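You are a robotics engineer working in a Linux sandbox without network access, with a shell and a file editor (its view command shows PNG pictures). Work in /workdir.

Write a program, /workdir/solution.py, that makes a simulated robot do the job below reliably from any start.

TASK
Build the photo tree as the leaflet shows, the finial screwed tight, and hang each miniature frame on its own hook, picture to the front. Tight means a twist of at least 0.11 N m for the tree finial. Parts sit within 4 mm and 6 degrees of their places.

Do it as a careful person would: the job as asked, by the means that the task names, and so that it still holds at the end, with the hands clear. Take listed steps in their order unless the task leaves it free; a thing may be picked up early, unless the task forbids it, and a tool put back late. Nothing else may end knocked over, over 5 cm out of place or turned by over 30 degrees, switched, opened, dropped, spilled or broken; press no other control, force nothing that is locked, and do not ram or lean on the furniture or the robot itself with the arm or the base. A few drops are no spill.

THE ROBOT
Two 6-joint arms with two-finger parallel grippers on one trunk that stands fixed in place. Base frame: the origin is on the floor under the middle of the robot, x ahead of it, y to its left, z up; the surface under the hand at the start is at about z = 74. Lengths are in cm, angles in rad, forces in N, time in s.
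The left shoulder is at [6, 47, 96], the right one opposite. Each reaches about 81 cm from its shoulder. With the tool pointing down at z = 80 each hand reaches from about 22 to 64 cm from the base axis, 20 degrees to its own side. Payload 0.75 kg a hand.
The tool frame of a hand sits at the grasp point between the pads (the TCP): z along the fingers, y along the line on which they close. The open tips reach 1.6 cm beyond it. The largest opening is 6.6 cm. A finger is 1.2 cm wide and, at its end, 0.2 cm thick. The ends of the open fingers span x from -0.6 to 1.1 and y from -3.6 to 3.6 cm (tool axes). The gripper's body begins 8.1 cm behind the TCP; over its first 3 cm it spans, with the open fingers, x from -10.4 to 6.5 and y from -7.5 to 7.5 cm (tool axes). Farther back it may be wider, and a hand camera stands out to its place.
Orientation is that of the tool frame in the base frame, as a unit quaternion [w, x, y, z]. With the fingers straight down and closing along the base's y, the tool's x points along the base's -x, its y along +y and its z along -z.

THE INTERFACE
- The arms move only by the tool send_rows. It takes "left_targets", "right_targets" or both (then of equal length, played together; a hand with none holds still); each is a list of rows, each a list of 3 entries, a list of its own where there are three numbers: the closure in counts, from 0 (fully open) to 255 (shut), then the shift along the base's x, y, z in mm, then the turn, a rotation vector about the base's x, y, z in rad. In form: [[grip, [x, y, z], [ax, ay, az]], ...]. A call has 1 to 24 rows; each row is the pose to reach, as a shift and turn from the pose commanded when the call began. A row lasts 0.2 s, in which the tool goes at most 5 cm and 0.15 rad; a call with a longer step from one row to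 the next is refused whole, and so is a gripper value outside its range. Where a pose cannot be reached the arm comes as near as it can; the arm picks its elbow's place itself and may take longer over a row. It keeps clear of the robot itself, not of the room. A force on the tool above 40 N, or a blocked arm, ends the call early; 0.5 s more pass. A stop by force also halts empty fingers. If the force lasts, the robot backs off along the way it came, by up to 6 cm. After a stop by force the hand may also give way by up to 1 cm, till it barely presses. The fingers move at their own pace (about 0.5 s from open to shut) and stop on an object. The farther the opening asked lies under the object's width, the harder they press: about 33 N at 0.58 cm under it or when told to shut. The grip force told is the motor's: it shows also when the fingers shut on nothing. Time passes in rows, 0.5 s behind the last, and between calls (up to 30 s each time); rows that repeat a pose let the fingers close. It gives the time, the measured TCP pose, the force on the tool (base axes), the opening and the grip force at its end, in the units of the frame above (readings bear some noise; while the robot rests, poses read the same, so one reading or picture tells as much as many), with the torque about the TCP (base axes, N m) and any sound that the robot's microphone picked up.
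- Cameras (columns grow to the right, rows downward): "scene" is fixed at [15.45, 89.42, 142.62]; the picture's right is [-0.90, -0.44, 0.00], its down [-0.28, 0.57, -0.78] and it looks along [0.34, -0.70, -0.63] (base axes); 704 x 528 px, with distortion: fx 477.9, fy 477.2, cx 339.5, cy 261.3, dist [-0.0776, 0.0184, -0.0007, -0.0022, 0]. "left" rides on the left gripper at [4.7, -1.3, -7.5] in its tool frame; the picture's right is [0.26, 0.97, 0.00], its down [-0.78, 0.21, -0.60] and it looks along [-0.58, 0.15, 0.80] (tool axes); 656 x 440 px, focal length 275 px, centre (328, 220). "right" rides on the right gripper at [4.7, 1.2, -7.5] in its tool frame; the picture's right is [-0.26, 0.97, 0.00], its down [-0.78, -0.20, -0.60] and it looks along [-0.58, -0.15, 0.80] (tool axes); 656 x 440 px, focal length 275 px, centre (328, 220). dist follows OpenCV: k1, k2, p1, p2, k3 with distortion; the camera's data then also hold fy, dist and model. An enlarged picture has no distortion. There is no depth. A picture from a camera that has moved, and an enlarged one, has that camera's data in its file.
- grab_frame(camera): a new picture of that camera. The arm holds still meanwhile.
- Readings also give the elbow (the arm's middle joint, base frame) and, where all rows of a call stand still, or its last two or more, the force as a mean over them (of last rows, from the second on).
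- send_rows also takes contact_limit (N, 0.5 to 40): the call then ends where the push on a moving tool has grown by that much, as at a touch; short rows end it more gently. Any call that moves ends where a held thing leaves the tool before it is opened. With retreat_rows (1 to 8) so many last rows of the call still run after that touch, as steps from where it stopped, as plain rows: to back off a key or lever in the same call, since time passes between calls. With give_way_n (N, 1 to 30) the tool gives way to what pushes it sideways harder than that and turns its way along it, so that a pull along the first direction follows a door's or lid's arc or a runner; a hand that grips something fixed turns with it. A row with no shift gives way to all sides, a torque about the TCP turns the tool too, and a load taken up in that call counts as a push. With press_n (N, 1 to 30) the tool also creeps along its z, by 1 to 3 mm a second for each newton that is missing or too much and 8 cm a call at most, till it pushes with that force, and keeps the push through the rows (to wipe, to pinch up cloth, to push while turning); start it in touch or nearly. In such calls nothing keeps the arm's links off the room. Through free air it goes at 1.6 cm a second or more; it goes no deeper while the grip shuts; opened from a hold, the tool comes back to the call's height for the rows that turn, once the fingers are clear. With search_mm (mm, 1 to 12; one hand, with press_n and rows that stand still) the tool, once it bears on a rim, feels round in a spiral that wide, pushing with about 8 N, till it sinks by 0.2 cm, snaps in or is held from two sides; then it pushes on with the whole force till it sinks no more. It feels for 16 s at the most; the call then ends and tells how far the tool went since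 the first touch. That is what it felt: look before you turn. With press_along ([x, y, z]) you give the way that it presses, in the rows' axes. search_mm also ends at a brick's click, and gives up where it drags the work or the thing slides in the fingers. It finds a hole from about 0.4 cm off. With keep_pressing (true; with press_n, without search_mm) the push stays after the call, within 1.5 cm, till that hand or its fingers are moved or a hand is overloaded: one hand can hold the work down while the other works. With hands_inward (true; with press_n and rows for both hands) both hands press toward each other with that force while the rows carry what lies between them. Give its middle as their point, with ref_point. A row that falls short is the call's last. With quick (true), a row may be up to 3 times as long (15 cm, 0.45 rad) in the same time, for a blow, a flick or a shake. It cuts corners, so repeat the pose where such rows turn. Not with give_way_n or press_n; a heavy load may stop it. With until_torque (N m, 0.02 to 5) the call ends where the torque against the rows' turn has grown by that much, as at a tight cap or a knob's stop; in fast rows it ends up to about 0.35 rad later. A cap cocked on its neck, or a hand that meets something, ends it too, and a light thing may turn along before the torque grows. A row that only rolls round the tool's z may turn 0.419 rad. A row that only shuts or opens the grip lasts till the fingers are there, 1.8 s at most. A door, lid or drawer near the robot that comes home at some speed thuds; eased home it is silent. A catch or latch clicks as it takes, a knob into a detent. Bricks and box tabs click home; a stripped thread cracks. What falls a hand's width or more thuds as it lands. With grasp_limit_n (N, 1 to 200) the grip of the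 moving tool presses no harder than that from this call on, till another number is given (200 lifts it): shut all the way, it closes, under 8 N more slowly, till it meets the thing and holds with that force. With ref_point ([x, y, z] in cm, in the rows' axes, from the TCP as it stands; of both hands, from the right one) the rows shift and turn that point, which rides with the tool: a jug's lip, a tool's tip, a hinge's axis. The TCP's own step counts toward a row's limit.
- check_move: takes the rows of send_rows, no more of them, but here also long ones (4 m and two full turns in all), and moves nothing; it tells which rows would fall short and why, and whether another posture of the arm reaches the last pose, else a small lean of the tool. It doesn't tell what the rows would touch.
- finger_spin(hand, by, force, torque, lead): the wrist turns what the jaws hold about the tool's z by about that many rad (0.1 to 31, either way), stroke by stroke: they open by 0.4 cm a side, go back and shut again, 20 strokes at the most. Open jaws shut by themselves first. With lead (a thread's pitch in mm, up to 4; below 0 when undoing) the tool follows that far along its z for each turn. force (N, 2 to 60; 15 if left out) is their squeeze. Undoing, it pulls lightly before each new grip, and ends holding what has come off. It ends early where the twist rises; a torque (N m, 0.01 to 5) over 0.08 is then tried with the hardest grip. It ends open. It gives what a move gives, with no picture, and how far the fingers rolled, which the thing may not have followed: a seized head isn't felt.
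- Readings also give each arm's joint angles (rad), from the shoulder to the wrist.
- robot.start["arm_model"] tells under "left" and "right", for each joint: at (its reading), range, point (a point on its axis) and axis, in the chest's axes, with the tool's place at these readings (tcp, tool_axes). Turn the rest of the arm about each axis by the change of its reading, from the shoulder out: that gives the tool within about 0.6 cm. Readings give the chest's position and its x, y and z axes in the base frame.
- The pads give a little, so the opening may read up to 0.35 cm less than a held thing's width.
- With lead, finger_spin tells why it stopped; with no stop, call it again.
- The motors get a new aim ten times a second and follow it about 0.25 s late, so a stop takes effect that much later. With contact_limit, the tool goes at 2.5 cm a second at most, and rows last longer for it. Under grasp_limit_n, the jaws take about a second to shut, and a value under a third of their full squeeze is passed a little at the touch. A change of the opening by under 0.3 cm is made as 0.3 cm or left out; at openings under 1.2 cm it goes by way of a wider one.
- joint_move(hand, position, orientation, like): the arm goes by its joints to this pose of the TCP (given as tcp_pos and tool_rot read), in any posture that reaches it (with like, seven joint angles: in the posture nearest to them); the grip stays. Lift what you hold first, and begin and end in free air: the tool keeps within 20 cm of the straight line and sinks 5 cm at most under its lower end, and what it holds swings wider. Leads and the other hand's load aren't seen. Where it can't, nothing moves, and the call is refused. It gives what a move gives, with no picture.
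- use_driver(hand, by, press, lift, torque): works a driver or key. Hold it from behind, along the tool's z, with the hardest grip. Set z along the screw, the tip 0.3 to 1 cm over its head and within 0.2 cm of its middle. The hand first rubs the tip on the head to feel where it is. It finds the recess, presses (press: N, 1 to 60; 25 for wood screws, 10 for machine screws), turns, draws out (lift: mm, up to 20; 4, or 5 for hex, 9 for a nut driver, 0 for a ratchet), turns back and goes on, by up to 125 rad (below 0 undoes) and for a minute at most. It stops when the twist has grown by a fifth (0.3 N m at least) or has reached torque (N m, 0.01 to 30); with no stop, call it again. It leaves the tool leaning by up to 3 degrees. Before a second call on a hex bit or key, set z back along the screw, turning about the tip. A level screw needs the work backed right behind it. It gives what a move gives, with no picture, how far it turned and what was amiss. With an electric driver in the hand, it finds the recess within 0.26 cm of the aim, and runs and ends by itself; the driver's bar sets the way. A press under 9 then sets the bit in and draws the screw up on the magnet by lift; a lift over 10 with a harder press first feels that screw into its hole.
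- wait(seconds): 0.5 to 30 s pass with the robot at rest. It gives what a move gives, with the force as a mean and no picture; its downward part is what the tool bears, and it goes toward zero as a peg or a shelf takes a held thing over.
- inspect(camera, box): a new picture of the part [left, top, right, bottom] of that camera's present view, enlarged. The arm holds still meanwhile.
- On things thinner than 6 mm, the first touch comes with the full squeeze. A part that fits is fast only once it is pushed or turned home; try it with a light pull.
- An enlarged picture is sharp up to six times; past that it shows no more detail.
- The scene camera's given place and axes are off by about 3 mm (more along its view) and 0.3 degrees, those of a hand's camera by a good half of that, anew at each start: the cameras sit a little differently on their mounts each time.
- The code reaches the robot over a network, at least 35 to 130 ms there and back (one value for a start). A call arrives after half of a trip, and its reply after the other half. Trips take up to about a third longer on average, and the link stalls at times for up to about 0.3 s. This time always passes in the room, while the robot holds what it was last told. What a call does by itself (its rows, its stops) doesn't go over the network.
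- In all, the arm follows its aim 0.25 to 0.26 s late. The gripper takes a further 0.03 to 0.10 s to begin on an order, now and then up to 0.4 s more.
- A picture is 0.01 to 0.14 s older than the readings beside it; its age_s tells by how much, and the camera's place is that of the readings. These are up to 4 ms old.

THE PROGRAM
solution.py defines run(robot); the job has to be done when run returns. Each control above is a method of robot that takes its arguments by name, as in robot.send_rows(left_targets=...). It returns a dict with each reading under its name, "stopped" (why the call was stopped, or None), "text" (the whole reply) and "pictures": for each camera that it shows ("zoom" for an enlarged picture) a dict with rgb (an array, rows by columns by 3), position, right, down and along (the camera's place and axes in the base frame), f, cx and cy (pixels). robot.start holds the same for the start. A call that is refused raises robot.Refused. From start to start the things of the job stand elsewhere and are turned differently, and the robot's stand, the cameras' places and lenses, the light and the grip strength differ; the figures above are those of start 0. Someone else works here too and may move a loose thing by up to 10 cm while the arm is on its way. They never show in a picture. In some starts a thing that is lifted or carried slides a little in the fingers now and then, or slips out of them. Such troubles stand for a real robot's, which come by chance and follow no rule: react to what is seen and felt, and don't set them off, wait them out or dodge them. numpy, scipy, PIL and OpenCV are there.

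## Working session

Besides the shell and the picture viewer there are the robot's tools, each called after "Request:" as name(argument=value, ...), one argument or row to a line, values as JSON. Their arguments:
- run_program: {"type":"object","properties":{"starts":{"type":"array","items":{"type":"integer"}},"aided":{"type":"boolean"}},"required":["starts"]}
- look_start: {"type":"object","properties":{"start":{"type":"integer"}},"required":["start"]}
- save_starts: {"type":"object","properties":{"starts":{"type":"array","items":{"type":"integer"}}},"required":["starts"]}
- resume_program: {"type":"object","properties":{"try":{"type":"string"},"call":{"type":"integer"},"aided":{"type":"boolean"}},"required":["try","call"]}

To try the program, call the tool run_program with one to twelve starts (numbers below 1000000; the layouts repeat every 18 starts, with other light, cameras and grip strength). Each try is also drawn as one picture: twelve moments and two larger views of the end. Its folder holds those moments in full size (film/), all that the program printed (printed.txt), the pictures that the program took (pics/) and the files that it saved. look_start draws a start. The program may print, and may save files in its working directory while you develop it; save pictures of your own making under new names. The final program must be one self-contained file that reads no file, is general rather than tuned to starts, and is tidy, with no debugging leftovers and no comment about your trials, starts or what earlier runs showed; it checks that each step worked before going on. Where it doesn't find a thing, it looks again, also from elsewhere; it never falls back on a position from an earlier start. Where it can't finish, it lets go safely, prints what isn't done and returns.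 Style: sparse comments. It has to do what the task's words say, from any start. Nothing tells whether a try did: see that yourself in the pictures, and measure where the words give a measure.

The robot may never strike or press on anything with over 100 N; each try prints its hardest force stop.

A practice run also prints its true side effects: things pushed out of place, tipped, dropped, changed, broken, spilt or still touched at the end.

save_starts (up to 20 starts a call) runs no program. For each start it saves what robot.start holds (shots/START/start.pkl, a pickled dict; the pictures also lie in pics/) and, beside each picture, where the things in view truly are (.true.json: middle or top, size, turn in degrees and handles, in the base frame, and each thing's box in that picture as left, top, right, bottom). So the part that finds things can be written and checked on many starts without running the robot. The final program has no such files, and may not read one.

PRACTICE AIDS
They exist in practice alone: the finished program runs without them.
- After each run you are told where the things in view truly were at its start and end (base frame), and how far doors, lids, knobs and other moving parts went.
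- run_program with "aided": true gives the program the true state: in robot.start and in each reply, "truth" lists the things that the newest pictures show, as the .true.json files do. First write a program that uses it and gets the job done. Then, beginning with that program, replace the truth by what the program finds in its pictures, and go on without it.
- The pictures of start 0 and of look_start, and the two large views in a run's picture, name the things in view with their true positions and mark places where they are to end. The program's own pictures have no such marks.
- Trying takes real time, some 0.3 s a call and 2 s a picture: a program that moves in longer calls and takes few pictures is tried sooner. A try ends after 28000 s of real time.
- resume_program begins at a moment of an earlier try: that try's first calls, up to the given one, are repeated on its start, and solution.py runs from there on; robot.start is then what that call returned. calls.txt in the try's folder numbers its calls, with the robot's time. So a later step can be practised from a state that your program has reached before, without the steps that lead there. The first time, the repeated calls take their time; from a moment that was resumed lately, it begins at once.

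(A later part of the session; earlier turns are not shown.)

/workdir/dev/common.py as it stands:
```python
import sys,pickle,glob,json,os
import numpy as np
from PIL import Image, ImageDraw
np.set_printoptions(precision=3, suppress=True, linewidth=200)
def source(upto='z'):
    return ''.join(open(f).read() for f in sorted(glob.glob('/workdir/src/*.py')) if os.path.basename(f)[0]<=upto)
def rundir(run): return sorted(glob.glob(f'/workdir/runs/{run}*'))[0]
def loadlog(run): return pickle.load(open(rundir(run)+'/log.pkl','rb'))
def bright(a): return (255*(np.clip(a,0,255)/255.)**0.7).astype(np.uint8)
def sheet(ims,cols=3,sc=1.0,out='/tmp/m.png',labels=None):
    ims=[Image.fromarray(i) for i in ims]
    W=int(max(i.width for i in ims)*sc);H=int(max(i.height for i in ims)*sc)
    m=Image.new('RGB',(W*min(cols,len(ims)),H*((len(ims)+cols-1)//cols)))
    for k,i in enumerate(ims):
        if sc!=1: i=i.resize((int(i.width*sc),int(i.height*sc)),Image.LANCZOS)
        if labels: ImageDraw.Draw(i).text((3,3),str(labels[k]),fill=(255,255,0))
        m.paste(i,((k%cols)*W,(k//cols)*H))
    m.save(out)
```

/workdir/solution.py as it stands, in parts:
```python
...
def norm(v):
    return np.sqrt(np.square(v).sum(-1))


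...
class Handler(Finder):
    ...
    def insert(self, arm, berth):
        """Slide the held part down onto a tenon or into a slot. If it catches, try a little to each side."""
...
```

Request:
run_program(
  starts=[87,88,89,90,91,93,94,96,101,102,103,104],
)

```text
start 87: the program ran to its end; ended at 1411 s after 1040 calls; force stops 0; side effects: none; picture: runs/052_start87/film.png
truly, at the start (base frame, cm): plain trunk piece middle [59.0, 14.1, 79.1], turned -94.0 degrees; long branch middle [44.8, 39.2, 75.7], turned 176.0 degrees; plain trunk piece middle [52.0, 14.6, 79.1], turned -94.0 degrees; middle branch middle [53.3, 27.1, 77.5], turned -4.0 degrees; threaded trunk piece middle [45.0, 15.0, 78.8], turned -94.0 degrees; short branch middle [67.9, 17.6, 75.7], turned -17.0 degrees; title plate middle [43.5, -39.3, 76.0], turned -102.0 degrees; red miniature frame middle [51.8, -41.2, 78.6], turned -102.0 degrees; blue miniature frame middle [61.9, -34.9, 78.6], turned -102.0 degrees; green miniature frame middle [50.0, -49.3, 78.6], turned -102.0 degrees; yellow miniature frame middle [60.1, -43.0, 78.6], turned -102.0 degrees; white miniature frame middle [58.3, -51.1, 78.6], turned -102.0 degrees; purple miniature frame middle [53.6, -33.1, 78.6], turned -102.0 degrees; tree finial middle [42.8, 20.1, 76.1], turned -117.0 degrees; branch board middle [49.1, 24.3, 75.4], turned -94.0 degrees; tree foot middle [55.0, -8.0, 75.8], turned -90.0 degrees
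truly, at the end (base frame, cm): plain trunk piece middle [36.0, 3.6, 88.0], turned -67.0 degrees; long branch middle [35.2, 3.3, 84.0], turned -67.0 degrees; plain trunk piece middle [36.0, 3.6, 80.5], turned -66.0 degrees; middle branch middle [35.2, 3.3, 91.5], turned -68.0 degrees; threaded trunk piece middle [36.0, 3.6, 95.2], turned -66.0 degrees; short branch middle [35.1, 3.3, 99.0], turned -69.0 degrees; title plate middle [32.0, 2.1, 76.6], turned -69.0 degrees; red miniature frame middle [29.6, 16.1, 81.5], turned -68.0 degrees; blue miniature frame middle [40.1, -9.8, 81.5], turned -67.0 degrees; green miniature frame middle [31.3, 11.9, 89.0], turned -68.0 degrees; yellow miniature frame middle [38.7, -5.6, 89.0], turned -68.0 degrees; white miniature frame middle [33.0, 7.8, 96.5], turned -69.0 degrees; purple miniature frame middle [36.5, -1.6, 96.5], turned -69.0 degrees; tree finial middle [35.9, 3.6, 100.0], turned -87.0 degrees; miniature board middle [51.1, -40.9, 74.8], turned -102.0 degrees; branch board middle [49.1, 24.2, 75.4], turned -94.0 degrees

start 88: the program ran to its end; ended at 1402 s after 1028 calls; force stops 0; side effects: none; picture: runs/052_start88/film.png
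truly, at the start (base frame, cm): plain trunk piece middle [52.9, 39.8, 79.1], turned -88.0 degrees; long branch middle [29.5, 56.8, 76.3], turned -86.0 degrees; plain trunk piece middle [45.9, 39.5, 79.1], turned -88.0 degrees; middle branch middle [46.0, 52.2, 77.5], turned 2.0 degrees; threaded trunk piece middle [38.9, 39.3, 78.8], turned -88.0 degrees; short branch middle [58.7, 35.2, 75.8], turned 89.0 degrees; title plate middle [31.3, -15.7, 76.0], turned -95.0 degrees; red miniature frame middle [39.7, -16.5, 78.6], turned -95.0 degrees; blue miniature frame middle [48.9, -8.9, 78.6], turned -95.0 degrees; green miniature frame middle [39.0, -24.7, 78.6], turned -95.0 degrees; yellow miniature frame middle [48.2, -17.2, 78.6], turned -95.0 degrees; white miniature frame middle [47.5, -25.5, 78.6], turned -95.0 degrees; purple miniature frame middle [40.5, -8.2, 78.6], turned -95.0 degrees; tree finial middle [31.3, 37.8, 76.1], turned 107.0 degrees; branch board middle [42.1, 48.9, 75.4], turned -88.0 degrees; tree foot middle [45.0, 12.0, 75.8], turned -90.0 degrees
truly, at the end (base frame, cm): plain trunk piece middle [39.6, 12.9, 88.0], turned -65.0 degrees; long branch middle [38.8, 12.6, 84.0], turned -66.0 degrees; plain trunk piece middle [39.6, 12.9, 80.5], turned -65.0 degrees; middle branch middle [38.8, 12.6, 91.5], turned -67.0 degrees; threaded trunk piece middle [39.6, 13.0, 95.2], turned -65.0 degrees; short branch middle [38.7, 12.6, 99.0], turned -68.0 degrees; title plate middle [35.8, 11.2, 76.6], turned -65.0 degrees; red miniature frame middle [32.6, 25.2, 81.5], turned -66.0 degrees; blue miniature frame middle [44.3, -0.3, 81.5], turned -66.0 degrees; green miniature frame middle [34.7, 21.1, 89.0], turned -66.0 degrees; yellow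 miniature frame middle [42.1, 3.7, 89.0], turned -66.0 degrees; white miniature frame middle [36.5, 17.1, 96.5], turned -68.0 degrees; purple miniature frame middle [40.1, 7.8, 96.5], turned -69.0 degrees; tree finial middle [39.6, 12.9, 100.0], turned 24.0 degrees; branch board middle [42.1, 48.9, 75.4], turned -88.0 degrees; miniature board middle [39.0, -16.1, 74.8], turned -95.0 degrees

start 89: the program ran to its end; ended at 1494 s after 987 calls; force stops 0; side effects: none; picture: runs/052_start89/film.png
truly, at the start (base frame, cm): plain trunk piece middle [51.1, 26.0, 79.1], turned -95.0 degrees; long branch middle [31.0, 48.8, 76.3], turned -91.0 degrees; plain trunk piece middle [44.2, 26.7, 79.1], turned -95.0 degrees; middle branch middle [47.4, 48.5, 76.3], turned 116.0 degrees; threaded trunk piece middle [37.2, 27.4, 78.8], turned -95.0 degrees; short branch middle [49.9, 28.7, 76.2], turned 167.0 degrees; title plate middle [31.5, -27.0, 76.0], turned -90.0 degrees; red miniature frame middle [40.0, -27.0, 78.6], turned -90.0 degrees; blue miniature frame middle [48.5, -18.7, 78.6], turned -90.0 degrees; green miniature frame middle [39.9, -35.3, 78.6], turned -90.0 degrees; yellow miniature frame middle [48.5, -27.0, 78.6], turned -90.0 degrees; white miniature frame middle [48.4, -35.3, 78.6], turned -90.0 degrees; purple miniature frame middle [40.0, -18.7, 78.6], turned -90.0 degrees; tree finial middle [30.4, 26.6, 76.1], turned -48.0 degrees; tree foot middle [45.0, 7.0, 75.8], turned -90.0 degrees; miniature board middle [39.0, -27.0, 74.8], turned -90.0 degrees
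truly, at the end (base frame, cm): plain trunk piece middle [36.1, 7.1, 80.5], turned -70.0 degrees; long branch middle [35.2, 6.8, 84.0], turned -70.0 degrees; plain trunk piece middle [36.1, 7.1, 88.0], turned -70.0 degrees; middle branch middle [35.2, 6.8, 91.5], turned -73.0 degrees; threaded trunk piece middle [36.1, 7.1, 95.2], turned -68.0 degrees; short branch middle [35.2, 6.8, 99.0], turned -71.0 degrees; title plate middle [32.1, 5.7, 76.6], turned -70.0 degrees; red miniature frame middle [30.2, 19.8, 81.5], turned -70.0 degrees; blue miniature frame middle [39.4, -6.6, 81.5], turned -70.0 degrees; green miniature frame middle [32.0, 15.7, 89.0], turned -71.0 degrees; yellow miniature frame middle [37.6, -2.4, 89.0], turned -73.0 degrees; white miniature frame middle [33.2, 11.3, 96.5], turned -70.0 degrees; purple miniature frame middle [36.4, 1.9, 96.5], turned -72.0 degrees; tree finial middle [36.0, 7.0, 100.0], turned -48.0 degrees; miniature board middle [39.0, -27.2, 74.8], turned -90.0 degrees; branch board middle [41.5, 36.5, 75.4], turned -96.0 degrees

start 90: the program ran to its end; ended at 1515 s after 1099 calls; force stops 0; side effects: none; picture: runs/052_start90/film.png
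truly, at the start (base frame, cm): plain trunk piece middle [61.2, 31.0, 79.1], turned -88.0 degrees; long branch middle [37.6, 46.3, 76.3], turned 91.0 degrees; plain trunk piece middle [54.2, 30.9, 79.1], turned -88.0 degrees; middle branch middle [54.4, 43.5, 77.5], turned 2.0 degrees; threaded trunk piece middle [47.2, 30.7, 78.8], turned -88.0 degrees; short branch middle [71.1, 34.4, 75.7], turned 53.0 degrees; title plate middle [44.2, -26.5, 76.0], turned -95.0 degrees; red miniature frame middle [52.6, -27.2, 78.6], turned -95.0 degrees; blue miniature frame middle [61.8, -19.7, 78.6], turned -95.0 degrees; green miniature frame middle [51.9, -35.5, 78.6], turned -95.0 degrees; yellow miniature frame middle [61.1, -27.9, 78.6], turned -95.0 degrees; white miniature frame middle [60.4, -36.2, 78.6], turned -95.0 degrees; purple miniature frame middle [53.3, -19.0, 78.6], turned -95.0 degrees; tree finial middle [41.6, 21.9, 75.6], turned 24.0 degrees; tree foot middle [55.0, 7.0, 75.8], turned -90.0 degrees
truly, at the end (base frame, cm): plain trunk piece middle [38.2, 8.1, 80.5], turned -71.0 degrees; long branch middle [37.3, 7.8, 84.0], turned -71.0 degrees; plain trunk piece middle [38.2, 8.1, 88.0], turned -67.0 degrees; middle branch middle [37.4, 7.8, 91.5], turned -70.0 degrees; threaded trunk piece middle [38.2, 8.1, 95.2], turned -67.0 degrees; short branch middle [37.4, 7.8, 99.0], turned -70.0 degrees; title plate middle [34.2, 6.7, 76.6], turned -71.0 degrees; red miniature frame middle [32.8, 21.0, 81.5], turned -73.0 degrees; blue miniature frame middle [41.4, -5.7, 81.5], turned -72.0 degrees; green miniature frame middle [33.8, 16.6, 89.0], turned -70.0 degrees; yellow miniature frame middle [40.3, -1.3, 89.0], turned -70.0 degrees; white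 miniature frame middle [35.4, 12.3, 96.5], turned -70.0 degrees; purple miniature frame middle [38.6, 2.9, 96.5], turned -70.0 degrees; tree finial middle [38.2, 8.1, 100.0], turned 29.0 degrees; branch board middle [50.5, 40.2, 75.4], turned -88.0 degrees; tree foot middle [38.2, 8.1, 75.8], turned -71.0 degrees

start 91: the program ran to its end; ended at 1370 s after 957 calls; force stops 0; side effects: none; picture: runs/052_start91/film.png
truly, at the start (base frame, cm): plain trunk piece middle [51.2, 30.7, 79.1], turned -95.0 degrees; long branch middle [44.5, 53.9, 76.3], turned 160.0 degrees; plain trunk piece middle [44.2, 31.3, 79.1], turned -95.0 degrees; middle branch middle [45.8, 43.8, 77.5], turned -5.0 degrees; threaded trunk piece middle [37.3, 31.9, 78.8], turned -95.0 degrees; short branch middle [49.5, 19.1, 75.7], turned -167.0 degrees; title plate middle [33.6, -25.5, 76.0], turned -95.0 degrees; red miniature frame middle [42.1, -26.2, 78.6], turned -95.0 degrees; blue miniature frame middle [51.3, -18.7, 78.6], turned -95.0 degrees; green miniature frame middle [41.4, -34.5, 78.6], turned -95.0 degrees; yellow miniature frame middle [50.6, -27.0, 78.6], turned -95.0 degrees; white miniature frame middle [49.8, -35.3, 78.6], turned -95.0 degrees; purple miniature frame middle [42.8, -18.0, 78.6], turned -95.0 degrees; tree finial middle [33.2, 39.6, 76.1], turned -61.0 degrees; tree foot middle [45.0, 7.0, 75.8], turned -90.0 degrees; miniature board middle [41.1, -26.1, 74.8], turned -95.0 degrees
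truly, at the end (base frame, cm): plain trunk piece middle [37.7, 8.3, 80.5], turned -72.0 degrees; long branch middle [36.8, 8.0, 84.0], turned -71.0 degrees; plain trunk piece middle [37.7, 8.3, 88.0], turned -71.0 degrees; middle branch middle [36.8, 8.0, 91.5], turned -71.0 degrees; threaded trunk piece middle [37.7, 8.3, 95.2], turned -68.0 degrees; short branch middle [36.8, 8.0, 99.0], turned -71.0 degrees; title plate middle [33.7, 6.9, 76.6], turned -71.0 degrees; red miniature frame middle [32.1, 21.1, 81.5], turned -71.0 degrees; blue miniature frame middle [41.0, -5.4, 81.5], turned -71.0 degrees; green miniature frame middle [33.3, 16.8, 89.0], turned -71.0 degrees; yellow miniature frame middle [39.5, -1.2, 89.0], turned -72.0 degrees; white miniature frame middle [34.8, 12.6, 96.5], turned -71.0 degrees; purple miniature frame middle [37.9, 3.1, 96.5], turned -72.0 degrees; tree finial middle [37.7, 8.3, 100.0], turned -131.0 degrees; miniature board middle [41.2, -26.3, 74.8], turned -95.0 degrees; branch board middle [41.5, 41.0, 75.4], turned -95.0 degrees

start 93: the program ran to its end; ended at 1728 s after 1271 calls; force stops 0; side effects: none; picture: runs/052_start93/film.png
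truly, at the start (base frame, cm): plain trunk piece middle [53.2, 36.1, 79.1], turned -104.0 degrees; long branch middle [47.6, 56.7, 77.5], turned -14.0 degrees; plain trunk piece middle [46.5, 37.8, 79.1], turned -104.0 degrees; middle branch middle [50.0, 49.9, 77.5], turned -14.0 degrees; threaded trunk piece middle [39.7, 39.5, 78.8], turned -104.0 degrees; short branch middle [62.0, 38.9, 75.7], turned -20.0 degrees; title plate middle [37.1, -16.6, 76.0], turned -96.0 degrees; red miniature frame middle [45.5, -17.5, 78.6], turned -96.0 degrees; blue miniature frame middle [54.8, -10.2, 78.6], turned -96.0 degrees; green miniature frame middle [44.6, -25.8, 78.6], turned -96.0 degrees; yellow miniature frame middle [54.0, -18.4, 78.6], turned -96.0 degrees; white miniature frame middle [53.1, -26.7, 78.6], turned -96.0 degrees; purple miniature frame middle [46.4, -9.3, 78.6], turned -96.0 degrees; tree finial middle [35.4, 45.0, 76.1], turned -119.0 degrees; miniature board middle [44.5, -17.4, 74.8], turned -96.0 degrees; tree foot middle [50.0, 12.0, 75.8], turned -90.0 degrees
truly, at the end (base frame, cm): plain trunk piece middle [39.4, 12.5, 88.0], turned -65.0 degrees; long branch middle [38.6, 12.1, 84.0], turned -64.0 degrees; plain trunk piece middle [39.4, 12.5, 80.5], turned -65.0 degrees; middle branch middle [38.6, 12.1, 91.5], turned -66.0 degrees; threaded trunk piece middle [39.4, 12.4, 95.2], turned -64.0 degrees; short branch middle [38.6, 12.1, 99.0], turned -66.0 degrees; title plate middle [35.6, 10.6, 76.6], turned -64.0 degrees; red miniature frame middle [32.1, 24.5, 81.5], turned -63.0 degrees; blue miniature frame middle [44.7, -0.5, 81.5], turned -64.0 degrees; green miniature frame middle [34.4, 20.6, 89.0], turned -66.0 degrees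; yellow miniature frame middle [42.0, 3.2, 89.0], turned -66.0 degrees; white miniature frame middle [36.4, 16.6, 96.5], turned -66.0 degrees; purple miniature frame middle [40.1, 7.3, 96.5], turned -66.0 degrees; tree finial middle [39.4, 12.4, 100.0], turned 178.0 degrees; branch board middle [45.3, 47.8, 75.4], turned -104.0 degrees; tree foot middle [39.4, 12.5, 75.8], turned -64.0 degrees

start 94: the program ran to its end; ended at 1307 s after 897 calls; force stops 0; side effects: none; picture: runs/052_start94/film.png
truly, at the start (base frame, cm): plain trunk piece middle [49.8, 17.4, 79.1], turned -96.0 degrees; long branch middle [41.1, 36.9, 77.5], turned -6.0 degrees; plain trunk piece middle [42.8, 18.1, 79.1], turned -96.0 degrees; middle branch middle [44.5, 30.6, 77.5], turned -6.0 degrees; threaded trunk piece middle [35.8, 18.7, 78.8], turned -96.0 degrees; short branch middle [48.4, 24.1, 77.5], turned -6.0 degrees; title plate middle [33.6, -40.5, 76.0], turned -86.0 degrees; red miniature frame middle [42.1, -39.9, 78.6], turned -86.0 degrees; blue miniature frame middle [50.0, -31.0, 78.6], turned -86.0 degrees; green miniature frame middle [42.7, -48.2, 78.6], turned -86.0 degrees; yellow miniature frame middle [50.6, -39.3, 78.6], turned -86.0 degrees; white miniature frame middle [51.1, -47.6, 78.6], turned -86.0 degrees; purple miniature frame middle [41.5, -31.6, 78.6], turned -86.0 degrees; tree finial middle [27.7, 21.8, 76.1], turned 52.0 degrees; miniature board middle [41.1, -40.0, 74.8], turned -86.0 degrees; tree foot middle [45.0, -8.0, 75.8], turned -90.0 degrees
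truly, at the end (base frame, cm): plain trunk piece middle [36.2, 6.4, 88.0], turned -67.0 degrees; long branch middle [35.4, 6.1, 84.0], turned -70.0 degrees; plain trunk piece middle [36.2, 6.5, 80.5], turned -70.0 degrees; middle branch middle [35.4, 6.1, 91.5], turned -70.0 degrees; threaded trunk piece middle [36.2, 6.4, 95.2], turned -66.0 degrees; short branch middle [35.4, 6.1, 99.0], turned -68.0 degrees; title plate middle [32.3, 5.1, 76.6], turned -71.0 degrees; red miniature frame middle [30.4, 19.2, 81.5], turned -71.0 degrees; blue miniature frame middle [39.8, -7.1, 81.5], turned -70.0 degrees; green miniature frame middle [31.7, 14.9, 89.0], turned -70.0 degrees; yellow miniature frame middle [38.2, -2.9, 89.0], turned -70.0 degrees; white miniature frame middle [33.2, 10.6, 96.5], turned -69.0 degrees; purple miniature frame middle [36.7, 1.3, 96.5], turned -69.0 degrees; tree finial middle [36.2, 6.4, 100.0], turned -56.0 degrees; miniature board middle [41.2, -40.1, 74.8], turned -86.0 degrees; branch board middle [40.2, 27.9, 75.4], turned -95.0 degrees

start 96: the program ran to its end; ended at 1560 s after 1064 calls; force stops 0; side effects: none; picture: runs/052_start96/film.png
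truly, at the start (base frame, cm): plain trunk piece middle [62.6, 17.3, 79.1], turned -94.0 degrees; long branch middle [53.5, 36.6, 77.5], turned -4.0 degrees; plain trunk piece middle [55.6, 17.8, 79.1], turned -94.0 degrees; middle branch middle [57.0, 30.3, 77.5], turned -4.0 degrees; threaded trunk piece middle [48.6, 18.3, 78.8], turned -94.0 degrees; short branch middle [68.7, 11.5, 75.7], turned 97.0 degrees; title plate middle [42.7, -35.6, 76.0], turned -87.0 degrees; red miniature frame middle [51.2, -35.2, 78.6], turned -87.0 degrees; blue miniature frame middle [59.3, -26.6, 78.6], turned -87.0 degrees; green miniature frame middle [51.5, -43.5, 78.6], turned -87.0 degrees; yellow miniature frame middle [59.6, -34.9, 78.6], turned -87.0 degrees; white miniature frame middle [60.0, -43.1, 78.6], turned -87.0 degrees; purple miniature frame middle [50.8, -27.0, 78.6], turned -87.0 degrees; tree finial middle [39.8, 19.7, 76.1], turned 14.0 degrees; miniature board middle [50.2, -35.3, 74.8], turned -87.0 degrees; tree foot middle [55.0, -3.0, 75.8], turned -90.0 degrees
truly, at the end (base frame, cm): plain trunk piece middle [37.2, 7.9, 80.5], turned -68.0 degrees; long branch middle [36.4, 7.6, 84.0], turned -69.0 degrees; plain trunk piece middle [37.2, 7.9, 88.0], turned -65.0 degrees; middle branch middle [36.4, 7.5, 91.5], turned -68.0 degrees; threaded trunk piece middle [37.2, 7.8, 95.2], turned -65.0 degrees; short branch middle [36.4, 7.5, 99.0], turned -68.0 degrees; title plate middle [33.3, 6.4, 76.6], turned -69.0 degrees; red miniature frame middle [30.9, 20.5, 81.5], turned -69.0 degrees; blue miniature frame middle [41.1, -5.6, 81.5], turned -68.0 degrees; green miniature frame middle [32.5, 16.2, 89.0], turned -68.0 degrees; yellow miniature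 frame middle [39.6, -1.4, 89.0], turned -68.0 degrees; white miniature frame middle [34.1, 12.0, 96.5], turned -69.0 degrees; purple miniature frame middle [37.9, 2.7, 96.5], turned -68.0 degrees; tree finial middle [37.2, 7.8, 100.0], turned -158.0 degrees; miniature board middle [50.0, -35.5, 74.8], turned -88.0 degrees; tree foot middle [37.2, 7.9, 75.8], turned -69.0 degrees

start 101: the program ran to its end; ended at 1359 s after 943 calls; force stops 0; side effects: none; picture: runs/052_start101/film.png
truly, at the start (base frame, cm): plain trunk piece middle [54.9, 20.9, 79.1], turned -93.0 degrees; long branch middle [45.3, 40.0, 77.5], turned -3.0 degrees; plain trunk piece middle [47.9, 21.2, 79.1], turned -93.0 degrees; middle branch middle [49.0, 33.8, 77.5], turned -3.0 degrees; threaded trunk piece middle [40.9, 21.6, 78.8], turned -93.0 degrees; short branch middle [61.4, 20.2, 75.7], turned -78.0 degrees; title plate middle [37.8, -32.5, 76.0], turned -96.0 degrees; red miniature frame middle [46.2, -33.4, 78.6], turned -96.0 degrees; blue miniature frame middle [55.5, -26.0, 78.6], turned -96.0 degrees; green miniature frame middle [45.4, -41.6, 78.6], turned -96.0 degrees; yellow miniature frame middle [54.7, -34.2, 78.6], turned -96.0 degrees; white miniature frame middle [53.8, -42.5, 78.6], turned -96.0 degrees; purple miniature frame middle [47.1, -25.1, 78.6], turned -96.0 degrees; tree finial middle [50.9, 15.3, 75.5], turned -173.0 degrees; tree foot middle [50.0, -3.0, 75.8], turned -90.0 degrees; miniature board middle [45.2, -33.3, 74.8], turned -96.0 degrees
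truly, at the end (base frame, cm): plain trunk piece middle [38.2, 8.5, 80.5], turned -72.0 degrees; long branch middle [37.4, 8.2, 84.0], turned -71.0 degrees; plain trunk piece middle [38.2, 8.5, 88.0], turned -71.0 degrees; middle branch middle [37.3, 8.2, 91.5], turned -72.0 degrees; threaded trunk piece middle [38.2, 8.4, 95.2], turned -69.0 degrees; short branch middle [37.3, 8.1, 99.0], turned -72.0 degrees; title plate middle [34.3, 7.0, 76.6], turned -71.0 degrees; red miniature frame middle [32.8, 21.3, 81.5], turned -71.0 degrees; blue miniature frame middle [41.5, -5.2, 81.5], turned -71.0 degrees; green miniature frame middle [34.0, 17.1, 89.0], turned -68.0 degrees; yellow miniature frame middle [40.0, -0.9, 89.0], turned -72.0 degrees; white miniature frame middle [35.5, 12.8, 96.5], turned -71.0 degrees; purple miniature frame middle [38.4, 3.2, 96.5], turned -72.0 degrees; tree finial middle [38.2, 8.4, 100.0], turned 53.0 degrees; branch board middle [44.9, 31.0, 75.4], turned -93.0 degrees; tree foot middle [38.2, 8.5, 75.8], turned -70.0 degrees

start 102: the program ran to its end; ended at 1480 s after 1026 calls; force stops 0; side effects: none; picture: runs/052_start102/film.png
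truly, at the start (base frame, cm): plain trunk piece middle [64.5, 28.4, 79.1], turned -89.0 degrees; long branch middle [40.0, 25.9, 76.3], turned -83.0 degrees; plain trunk piece middle [57.5, 28.3, 79.1], turned -89.0 degrees; middle branch middle [57.7, 40.9, 77.5], turned 1.0 degrees; threaded trunk piece middle [50.5, 28.1, 78.8], turned -89.0 degrees; short branch middle [71.4, 28.5, 75.7], turned -64.0 degrees; title plate middle [48.9, -27.1, 76.0], turned -92.0 degrees; red miniature frame middle [57.4, -27.4, 78.6], turned -92.0 degrees; blue miniature frame middle [66.3, -19.5, 78.6], turned -92.0 degrees; green miniature frame middle [57.1, -35.7, 78.6], turned -92.0 degrees; yellow miniature frame middle [65.9, -27.8, 78.6], turned -92.0 degrees; white miniature frame middle [65.6, -36.1, 78.6], turned -92.0 degrees; purple miniature frame middle [57.8, -19.1, 78.6], turned -92.0 degrees; tree finial middle [46.5, 33.6, 76.1], turned -36.0 degrees; branch board middle [53.8, 37.7, 75.4], turned -89.0 degrees; tree foot middle [60.0, 7.0, 75.8], turned -90.0 degrees
truly, at the end (base frame, cm): plain trunk piece middle [41.5, 10.7, 88.0], turned -61.0 degrees; long branch middle [40.7, 10.3, 84.0], turned -65.0 degrees; plain trunk piece middle [41.5, 10.7, 80.5], turned -63.0 degrees; middle branch middle [40.7, 10.3, 91.5], turned -65.0 degrees; threaded trunk piece middle [41.4, 10.7, 95.2], turned -60.0 degrees; short branch middle [40.6, 10.3, 99.0], turned -63.0 degrees; title plate middle [37.7, 8.8, 76.6], turned -63.0 degrees; red miniature frame middle [34.3, 22.9, 81.5], turned -65.0 degrees; blue miniature frame middle [46.2, -2.5, 81.5], turned -65.0 degrees; green miniature frame middle [36.3, 18.8, 89.0], turned -64.0 degrees; yellow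 miniature frame middle [44.4, 1.6, 89.0], turned -65.0 degrees; white miniature frame middle [38.1, 14.7, 96.5], turned -63.0 degrees; purple miniature frame middle [42.4, 5.6, 96.5], turned -63.0 degrees; tree finial middle [41.4, 10.7, 100.0], turned 130.0 degrees; tree foot middle [41.5, 10.8, 75.8], turned -63.0 degrees; branch board middle [53.8, 37.7, 75.4], turned -89.0 degrees

start 103: the program ran to its end; ended at 1459 s after 991 calls; force stops 0; side effects: none; picture: runs/052_start103/film.png
truly, at the start (base frame, cm): plain trunk piece middle [60.1, 19.2, 79.1], turned -95.0 degrees; long branch middle [50.0, 45.6, 75.0], turned -174.0 degrees; plain trunk piece middle [53.1, 19.8, 79.1], turned -95.0 degrees; middle branch middle [54.7, 32.4, 77.5], turned -5.0 degrees; threaded trunk piece middle [46.1, 20.4, 78.8], turned -95.0 degrees; short branch middle [68.3, 20.8, 75.0], turned 80.0 degrees; title plate middle [42.1, -40.6, 76.0], turned -93.0 degrees; red miniature frame middle [50.6, -41.0, 78.6], turned -93.0 degrees; blue miniature frame middle [59.5, -33.1, 78.6], turned -93.0 degrees; green miniature frame middle [50.2, -49.3, 78.6], turned -93.0 degrees; yellow miniature frame middle [59.1, -41.4, 78.6], turned -93.0 degrees; white miniature frame middle [58.7, -49.7, 78.6], turned -93.0 degrees; purple miniature frame middle [51.0, -32.7, 78.6], turned -93.0 degrees; tree finial middle [41.4, 21.2, 76.1], turned -152.0 degrees; tree foot middle [55.0, -8.0, 75.8], turned -90.0 degrees; miniature board middle [49.6, -41.0, 74.8], turned -93.0 degrees
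truly, at the end (base frame, cm): plain trunk piece middle [37.2, 8.5, 80.5], turned -70.0 degrees; long branch middle [36.4, 8.1, 84.0], turned -69.0 degrees; plain trunk piece middle [37.2, 8.5, 88.0], turned -69.0 degrees; middle branch middle [36.4, 8.2, 91.5], turned -69.0 degrees; threaded trunk piece middle [37.2, 8.5, 95.2], turned -69.0 degrees; short branch middle [36.3, 8.2, 99.0], turned -72.0 degrees; title plate middle [33.3, 7.1, 76.6], turned -69.0 degrees; red miniature frame middle [31.3, 21.2, 81.5], turned -70.0 degrees; blue miniature frame middle [41.0, -5.1, 81.5], turned -69.0 degrees; green miniature frame middle [32.6, 16.9, 89.0], turned -69.0 degrees; yellow miniature frame middle [39.5, -0.8, 89.0], turned -69.0 degrees; white miniature frame middle [34.5, 12.9, 96.5], turned -73.0 degrees; purple miniature frame middle [37.5, 3.3, 96.5], turned -73.0 degrees; tree finial middle [37.2, 8.5, 100.0], turned -6.0 degrees; branch board middle [50.3, 29.6, 75.4], turned -95.0 degrees; tree foot middle [37.2, 8.5, 75.8], turned -70.0 degrees

start 104: the program ran to its end; ended at 1390 s after 1022 calls; force stops 0; side effects: none; picture: runs/052_start104/film.png
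truly, at the start (base frame, cm): plain trunk piece middle [65.2, 16.2, 79.1], turned -101.0 degrees; long branch middle [58.4, 36.5, 77.5], turned -11.0 degrees; plain trunk piece middle [58.3, 17.5, 79.1], turned -101.0 degrees; middle branch middle [61.2, 29.8, 77.5], turned -11.0 degrees; threaded trunk piece middle [51.4, 18.9, 78.8], turned -101.0 degrees; short branch middle [64.5, 23.1, 77.5], turned -11.0 degrees; title plate middle [47.9, -38.0, 76.0], turned -91.0 degrees; red miniature frame middle [56.4, -38.1, 78.6], turned -91.0 degrees; blue miniature frame middle [65.0, -29.9, 78.6], turned -91.0 degrees; green miniature frame middle [56.3, -46.4, 78.6], turned -91.0 degrees; yellow miniature frame middle [64.9, -38.2, 78.6], turned -91.0 degrees; white miniature frame middle [64.8, -46.5, 78.6], turned -91.0 degrees; purple miniature frame middle [56.5, -29.8, 78.6], turned -91.0 degrees; tree finial middle [48.6, 24.9, 76.1], turned -147.0 degrees
truly, at the end (base frame, cm): plain trunk piece middle [41.1, 9.7, 80.5], turned -65.0 degrees; long branch middle [40.3, 9.3, 84.0], turned -65.0 degrees; plain trunk piece middle [41.1, 9.7, 88.0], turned -66.0 degrees; middle branch middle [40.3, 9.3, 91.5], turned -67.0 degrees; threaded trunk piece middle [41.1, 9.7, 95.2], turned -63.0 degrees; short branch middle [40.3, 9.3, 99.0], turned -66.0 degrees; title plate middle [37.3, 8.0, 76.6], turned -65.0 degrees; red miniature frame middle [34.1, 21.9, 81.5], turned -64.0 degrees; blue miniature frame middle [46.0, -3.5, 81.5], turned -65.0 degrees; green miniature frame middle [36.3, 17.9, 89.0], turned -67.0 degrees; yellow miniature frame middle [43.7, 0.4, 89.0], turned -69.0 degrees; white miniature frame middle [37.9, 13.7, 96.5], turned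 -66.0 degrees; purple miniature frame middle [42.1, 4.6, 96.5], turned -66.0 degrees; tree finial middle [41.1, 9.7, 100.0], turned -116.0 degrees; tree foot middle [41.2, 9.8, 75.8], turned -66.0 degrees
```

```bash
cd /workdir; cat > /tmp/judge.py <<'E'
import numpy as np
# order: lower, long, upper, middle, threaded, short, plate, red, blue, green, yellow, white, purple (x,y,yaw); finial xy; foot yaw if told
R={
87:([(36.0,3.6,-66),(35.2,3.3,-67),(36.0,3.6,-67),(35.2,3.3,-68),(36.0,3.6,-66),(35.1,3.3,-69),(32.0,2.1,-69),(29.6,16.1,-68),(40.1,-9.8,-67),(31.3,11.9,-68),(38.7,-5.6,-68),(33.0,7.8,-69),(36.5,-1.6,-69)],(35.9,3.6),None),
88:([(39.6,12.9,-65),(38.8,12.6,-66),(39.6,12.9,-65),(38.8,12.6,-67),(39.6,13.0,-65),(38.7,12.6,-68),(35.8,11.2,-65),(32.6,25.2,-66),(44.3,-0.3,-66),(34.7,21.1,-66),(42.1,3.7,-66),(36.5,17.1,-68),(40.1,7.8,-69)],(39.6,12.9),None),
89:([(36.1,7.1,-70),(35.2,6.8,-70),(36.1,7.1,-70),(35.2,6.8,-73),(36.1,7.1,-68),(35.2,6.8,-71),(32.1,5.7,-70),(30.2,19.8,-70),(39.4,-6.6,-70),(32.0,15.7,-71),(37.6,-2.4,-73),(33.2,11.3,-70),(36.4,1.9,-72)],(36.0,7.0),None),
90:([(38.2,8.1,-71),(37.3,7.8,-71),(38.2,8.1,-67),(37.4,7.8,-70),(38.2,8.1,-67),(37.4,7.8,-70),(34.2,6.7,-71),(32.8,21.0,-73),(41.4,-5.7,-72),(33.8,16.6,-70),(40.3,-1.3,-70),(35.4,12.3,-70),(38.6,2.9,-70)],(38.2,8.1),-71),
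91:([(37.7,8.3,-72),(36.8,8.0,-71),(37.7,8.3,-71),(36.8,8.0,-71),(37.7,8.3,-68),(36.8,8.0,-71),(33.7,6.9,-71),(32.1,21.1,-71),(41.0,-5.4,-71),(33.3,16.8,-71),(39.5,-1.2,-72),(34.8,12.6,-71),(37.9,3.1,-72)],(37.7,8.3),None),
93:([(39.4,12.5,-65),(38.6,12.1,-64),(39.4,12.5,-65),(38.6,12.1,-66),(39.4,12.4,-64),(38.6,12.1,-66),(35.6,10.6,-64),(32.1,24.5,-63),(44.7,-0.5,-64),(34.4,20.6,-66),(42.0,3.2,-66),(36.4,16.6,-66),(40.1,7.3,-66)],(39.4,12.4),-64),
94:([(36.2,6.5,-70),(35.4,6.1,-70),(36.2,6.4,-67),(35.4,6.1,-70),(36.2,6.4,-66),(35.4,6.1,-68),(32.3,5.1,-71),(30.4,19.2,-71),(39.8,-7.1,-70),(31.7,14.9,-70),(38.2,-2.9,-70),(33.2,10.6,-69),(36.7,1.3,-69)],(36.2,6.4),None),
96:([(37.2,7.9,-68),(36.4,7.6,-69),(37.2,7.9,-65),(36.4,7.5,-68),(37.2,7.8,-65),(36.4,7.5,-68),(33.3,6.4,-69),(30.9,20.5,-69),(41.1,-5.6,-68),(32.5,16.2,-68),(39.6,-1.4,-68),(34.1,12.0,-69),(37.9,2.7,-68)],(37.2,7.8),-69),
101:([(38.2,8.5,-72),(37.4,8.2,-71),(38.2,8.5,-71),(37.3,8.2,-72),(38.2,8.4,-69),(37.3,8.1,-72),(34.3,7.0,-71),(32.8,21.3,-71),(41.5,-5.2,-71),(34.0,17.1,-68),(40.0,-0.9,-72),(35.5,12.8,-71),(38.4,3.2,-72)],(38.2,8.4),-70),
102:([(41.5,10.7,-63),(40.7,10.3,-65),(41.5,10.7,-61),(40.7,10.3,-65),(41.4,10.7,-60),(40.6,10.3,-63),(37.7,8.8,-63),(34.3,22.9,-65),(46.2,-2.5,-65),(36.3,18.8,-64),(44.4,1.6,-65),(38.1,14.7,-63),(42.4,5.6,-63)],(41.4,10.7),-63),
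103:([(37.2,8.5,-70),(36.4,8.1,-69),(37.2,8.5,-69),(36.4,8.2,-69),(37.2,8.5,-69),(36.3,8.2,-72),(33.3,7.1,-69),(31.3,21.2,-70),(41.0,-5.1,-69),(32.6,16.9,-69),(39.5,-0.8,-69),(34.5,12.9,-73),(37.5,3.3,-73)],(37.2,8.5),-70),
104:([(41.1,9.7,-65),(40.3,9.3,-65),(41.1,9.7,-66),(40.3,9.3,-67),(41.1,9.7,-63),(40.3,9.3,-66),(37.3,8.0,-65),(34.1,21.9,-64),(46.0,-3.5,-65),(36.3,17.9,-67),(43.7,0.4,-69),(37.9,13.7,-66),(42.1,4.6,-66)],(41.1,9.7),-66)}
def rot(a): a=np.radians(a); return np.array([[np.cos(a),-np.sin(a)],[np.sin(a),np.cos(a)]])
nom=[(0,0),(0,-.89),(0,0),(0,-.89),(0,0),(0,-.89),(0,-4.2),(-14,-1.3),(14,-1.3),(-9.5,-1.3),(9.5,-1.3),(-5,-1.3),(5,-1.3)]
for s,(P,fin,fy) in R.items():
    P=np.array(P); fy=fy or P[6,2]; c=P[0,:2]
    stem=[np.linalg.norm(P[i,:2]-c-rot(fy)@nom[i]) for i in range(7)]+[np.linalg.norm(fin-c)]
    hook=[np.linalg.norm(P[i,:2]-P[b,:2]-rot(P[b,2])@(np.array(nom[i])-nom[b])) for i,b in zip(range(7,13),(1,1,3,3,5,5))]
    print(s,'stem/plate mm %.1f'%(10*max(stem)),'yaw to foot %d'%abs(P[:,2]-fy).max(),'| frames to own hook mm',np.round(10*np.array(hook)))
E
python3 /tmp/judge.py; cat runs/052*/printed.txt; ls runs/052_start87/film | tr '\n' ' '; cmp solution.py runs/052_start87/solution.py && echo same
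python3 - <<'E'
import sys; sys.path.insert(0,'/workdir/dev')
from common import *
ims=[];lab=[]
for d in sorted(glob.glob('/workdir/runs/052_*'),key=lambda d:int(d.split('start')[1])):
    f=sorted(glob.glob(d+'/pics/*_left.png')+glob.glob(d+'/pics/*_right.png')+glob.glob(d+'/pics/*_zoom.png'),key=lambda p:int(os.path.basename(p).split('_')[0]))
    ims.append(bright(np.array(Image.open(f[-1]).convert('RGB')))); lab.append(d[-8:])
sheet(ims,4,0.55,labels=lab)
E
```

```text
87 stem/plate mm 1.0 yaw to foot 3 | frames to own hook mm [3. 2. 1. 3. 1. 1.]
88 stem/plate mm 1.2 yaw to foot 4 | frames to own hook mm [1. 2. 1. 0. 1. 1.]
89 stem/plate mm 1.4 yaw to foot 3 | frames to own hook mm [2. 2. 1. 0. 1. 1.]
90 stem/plate mm 0.6 yaw to foot 4 | frames to own hook mm [5. 1. 0. 0. 1. 1.]
91 stem/plate mm 0.6 yaw to foot 3 | frames to own hook mm [2. 0. 1. 1. 0. 1.]
93 stem/plate mm 1.0 yaw to foot 2 | frames to own hook mm [0. 4. 0. 1. 2. 2.]
94 stem/plate mm 1.2 yaw to foot 5 | frames to own hook mm [2. 1. 1. 1. 1. 2.]
96 stem/plate mm 1.0 yaw to foot 4 | frames to own hook mm [1. 1. 1. 1. 1. 0.]
101 stem/plate mm 1.1 yaw to foot 2 | frames to own hook mm [3. 1. 0. 2. 2. 1.]
102 stem/plate mm 1.1 yaw to foot 3 | frames to own hook mm [1. 1. 1. 1. 2. 1.]
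103 stem/plate mm 1.0 yaw to foot 3 | frames to own hook mm [3. 0. 0. 1. 2. 0.]
104 stem/plate mm 0.4 yaw to foot 3 | frames to own hook mm [1. 2. 1. 1. 0. 1.]
00_0s.png 01_38s.png 02_95s.png 03_155s.png 04_226s.png 05_318s.png 06_497s.png 07_685s.png 08_848s.png 09_994s.png 10_1225s.png 11_1411s.png same
```

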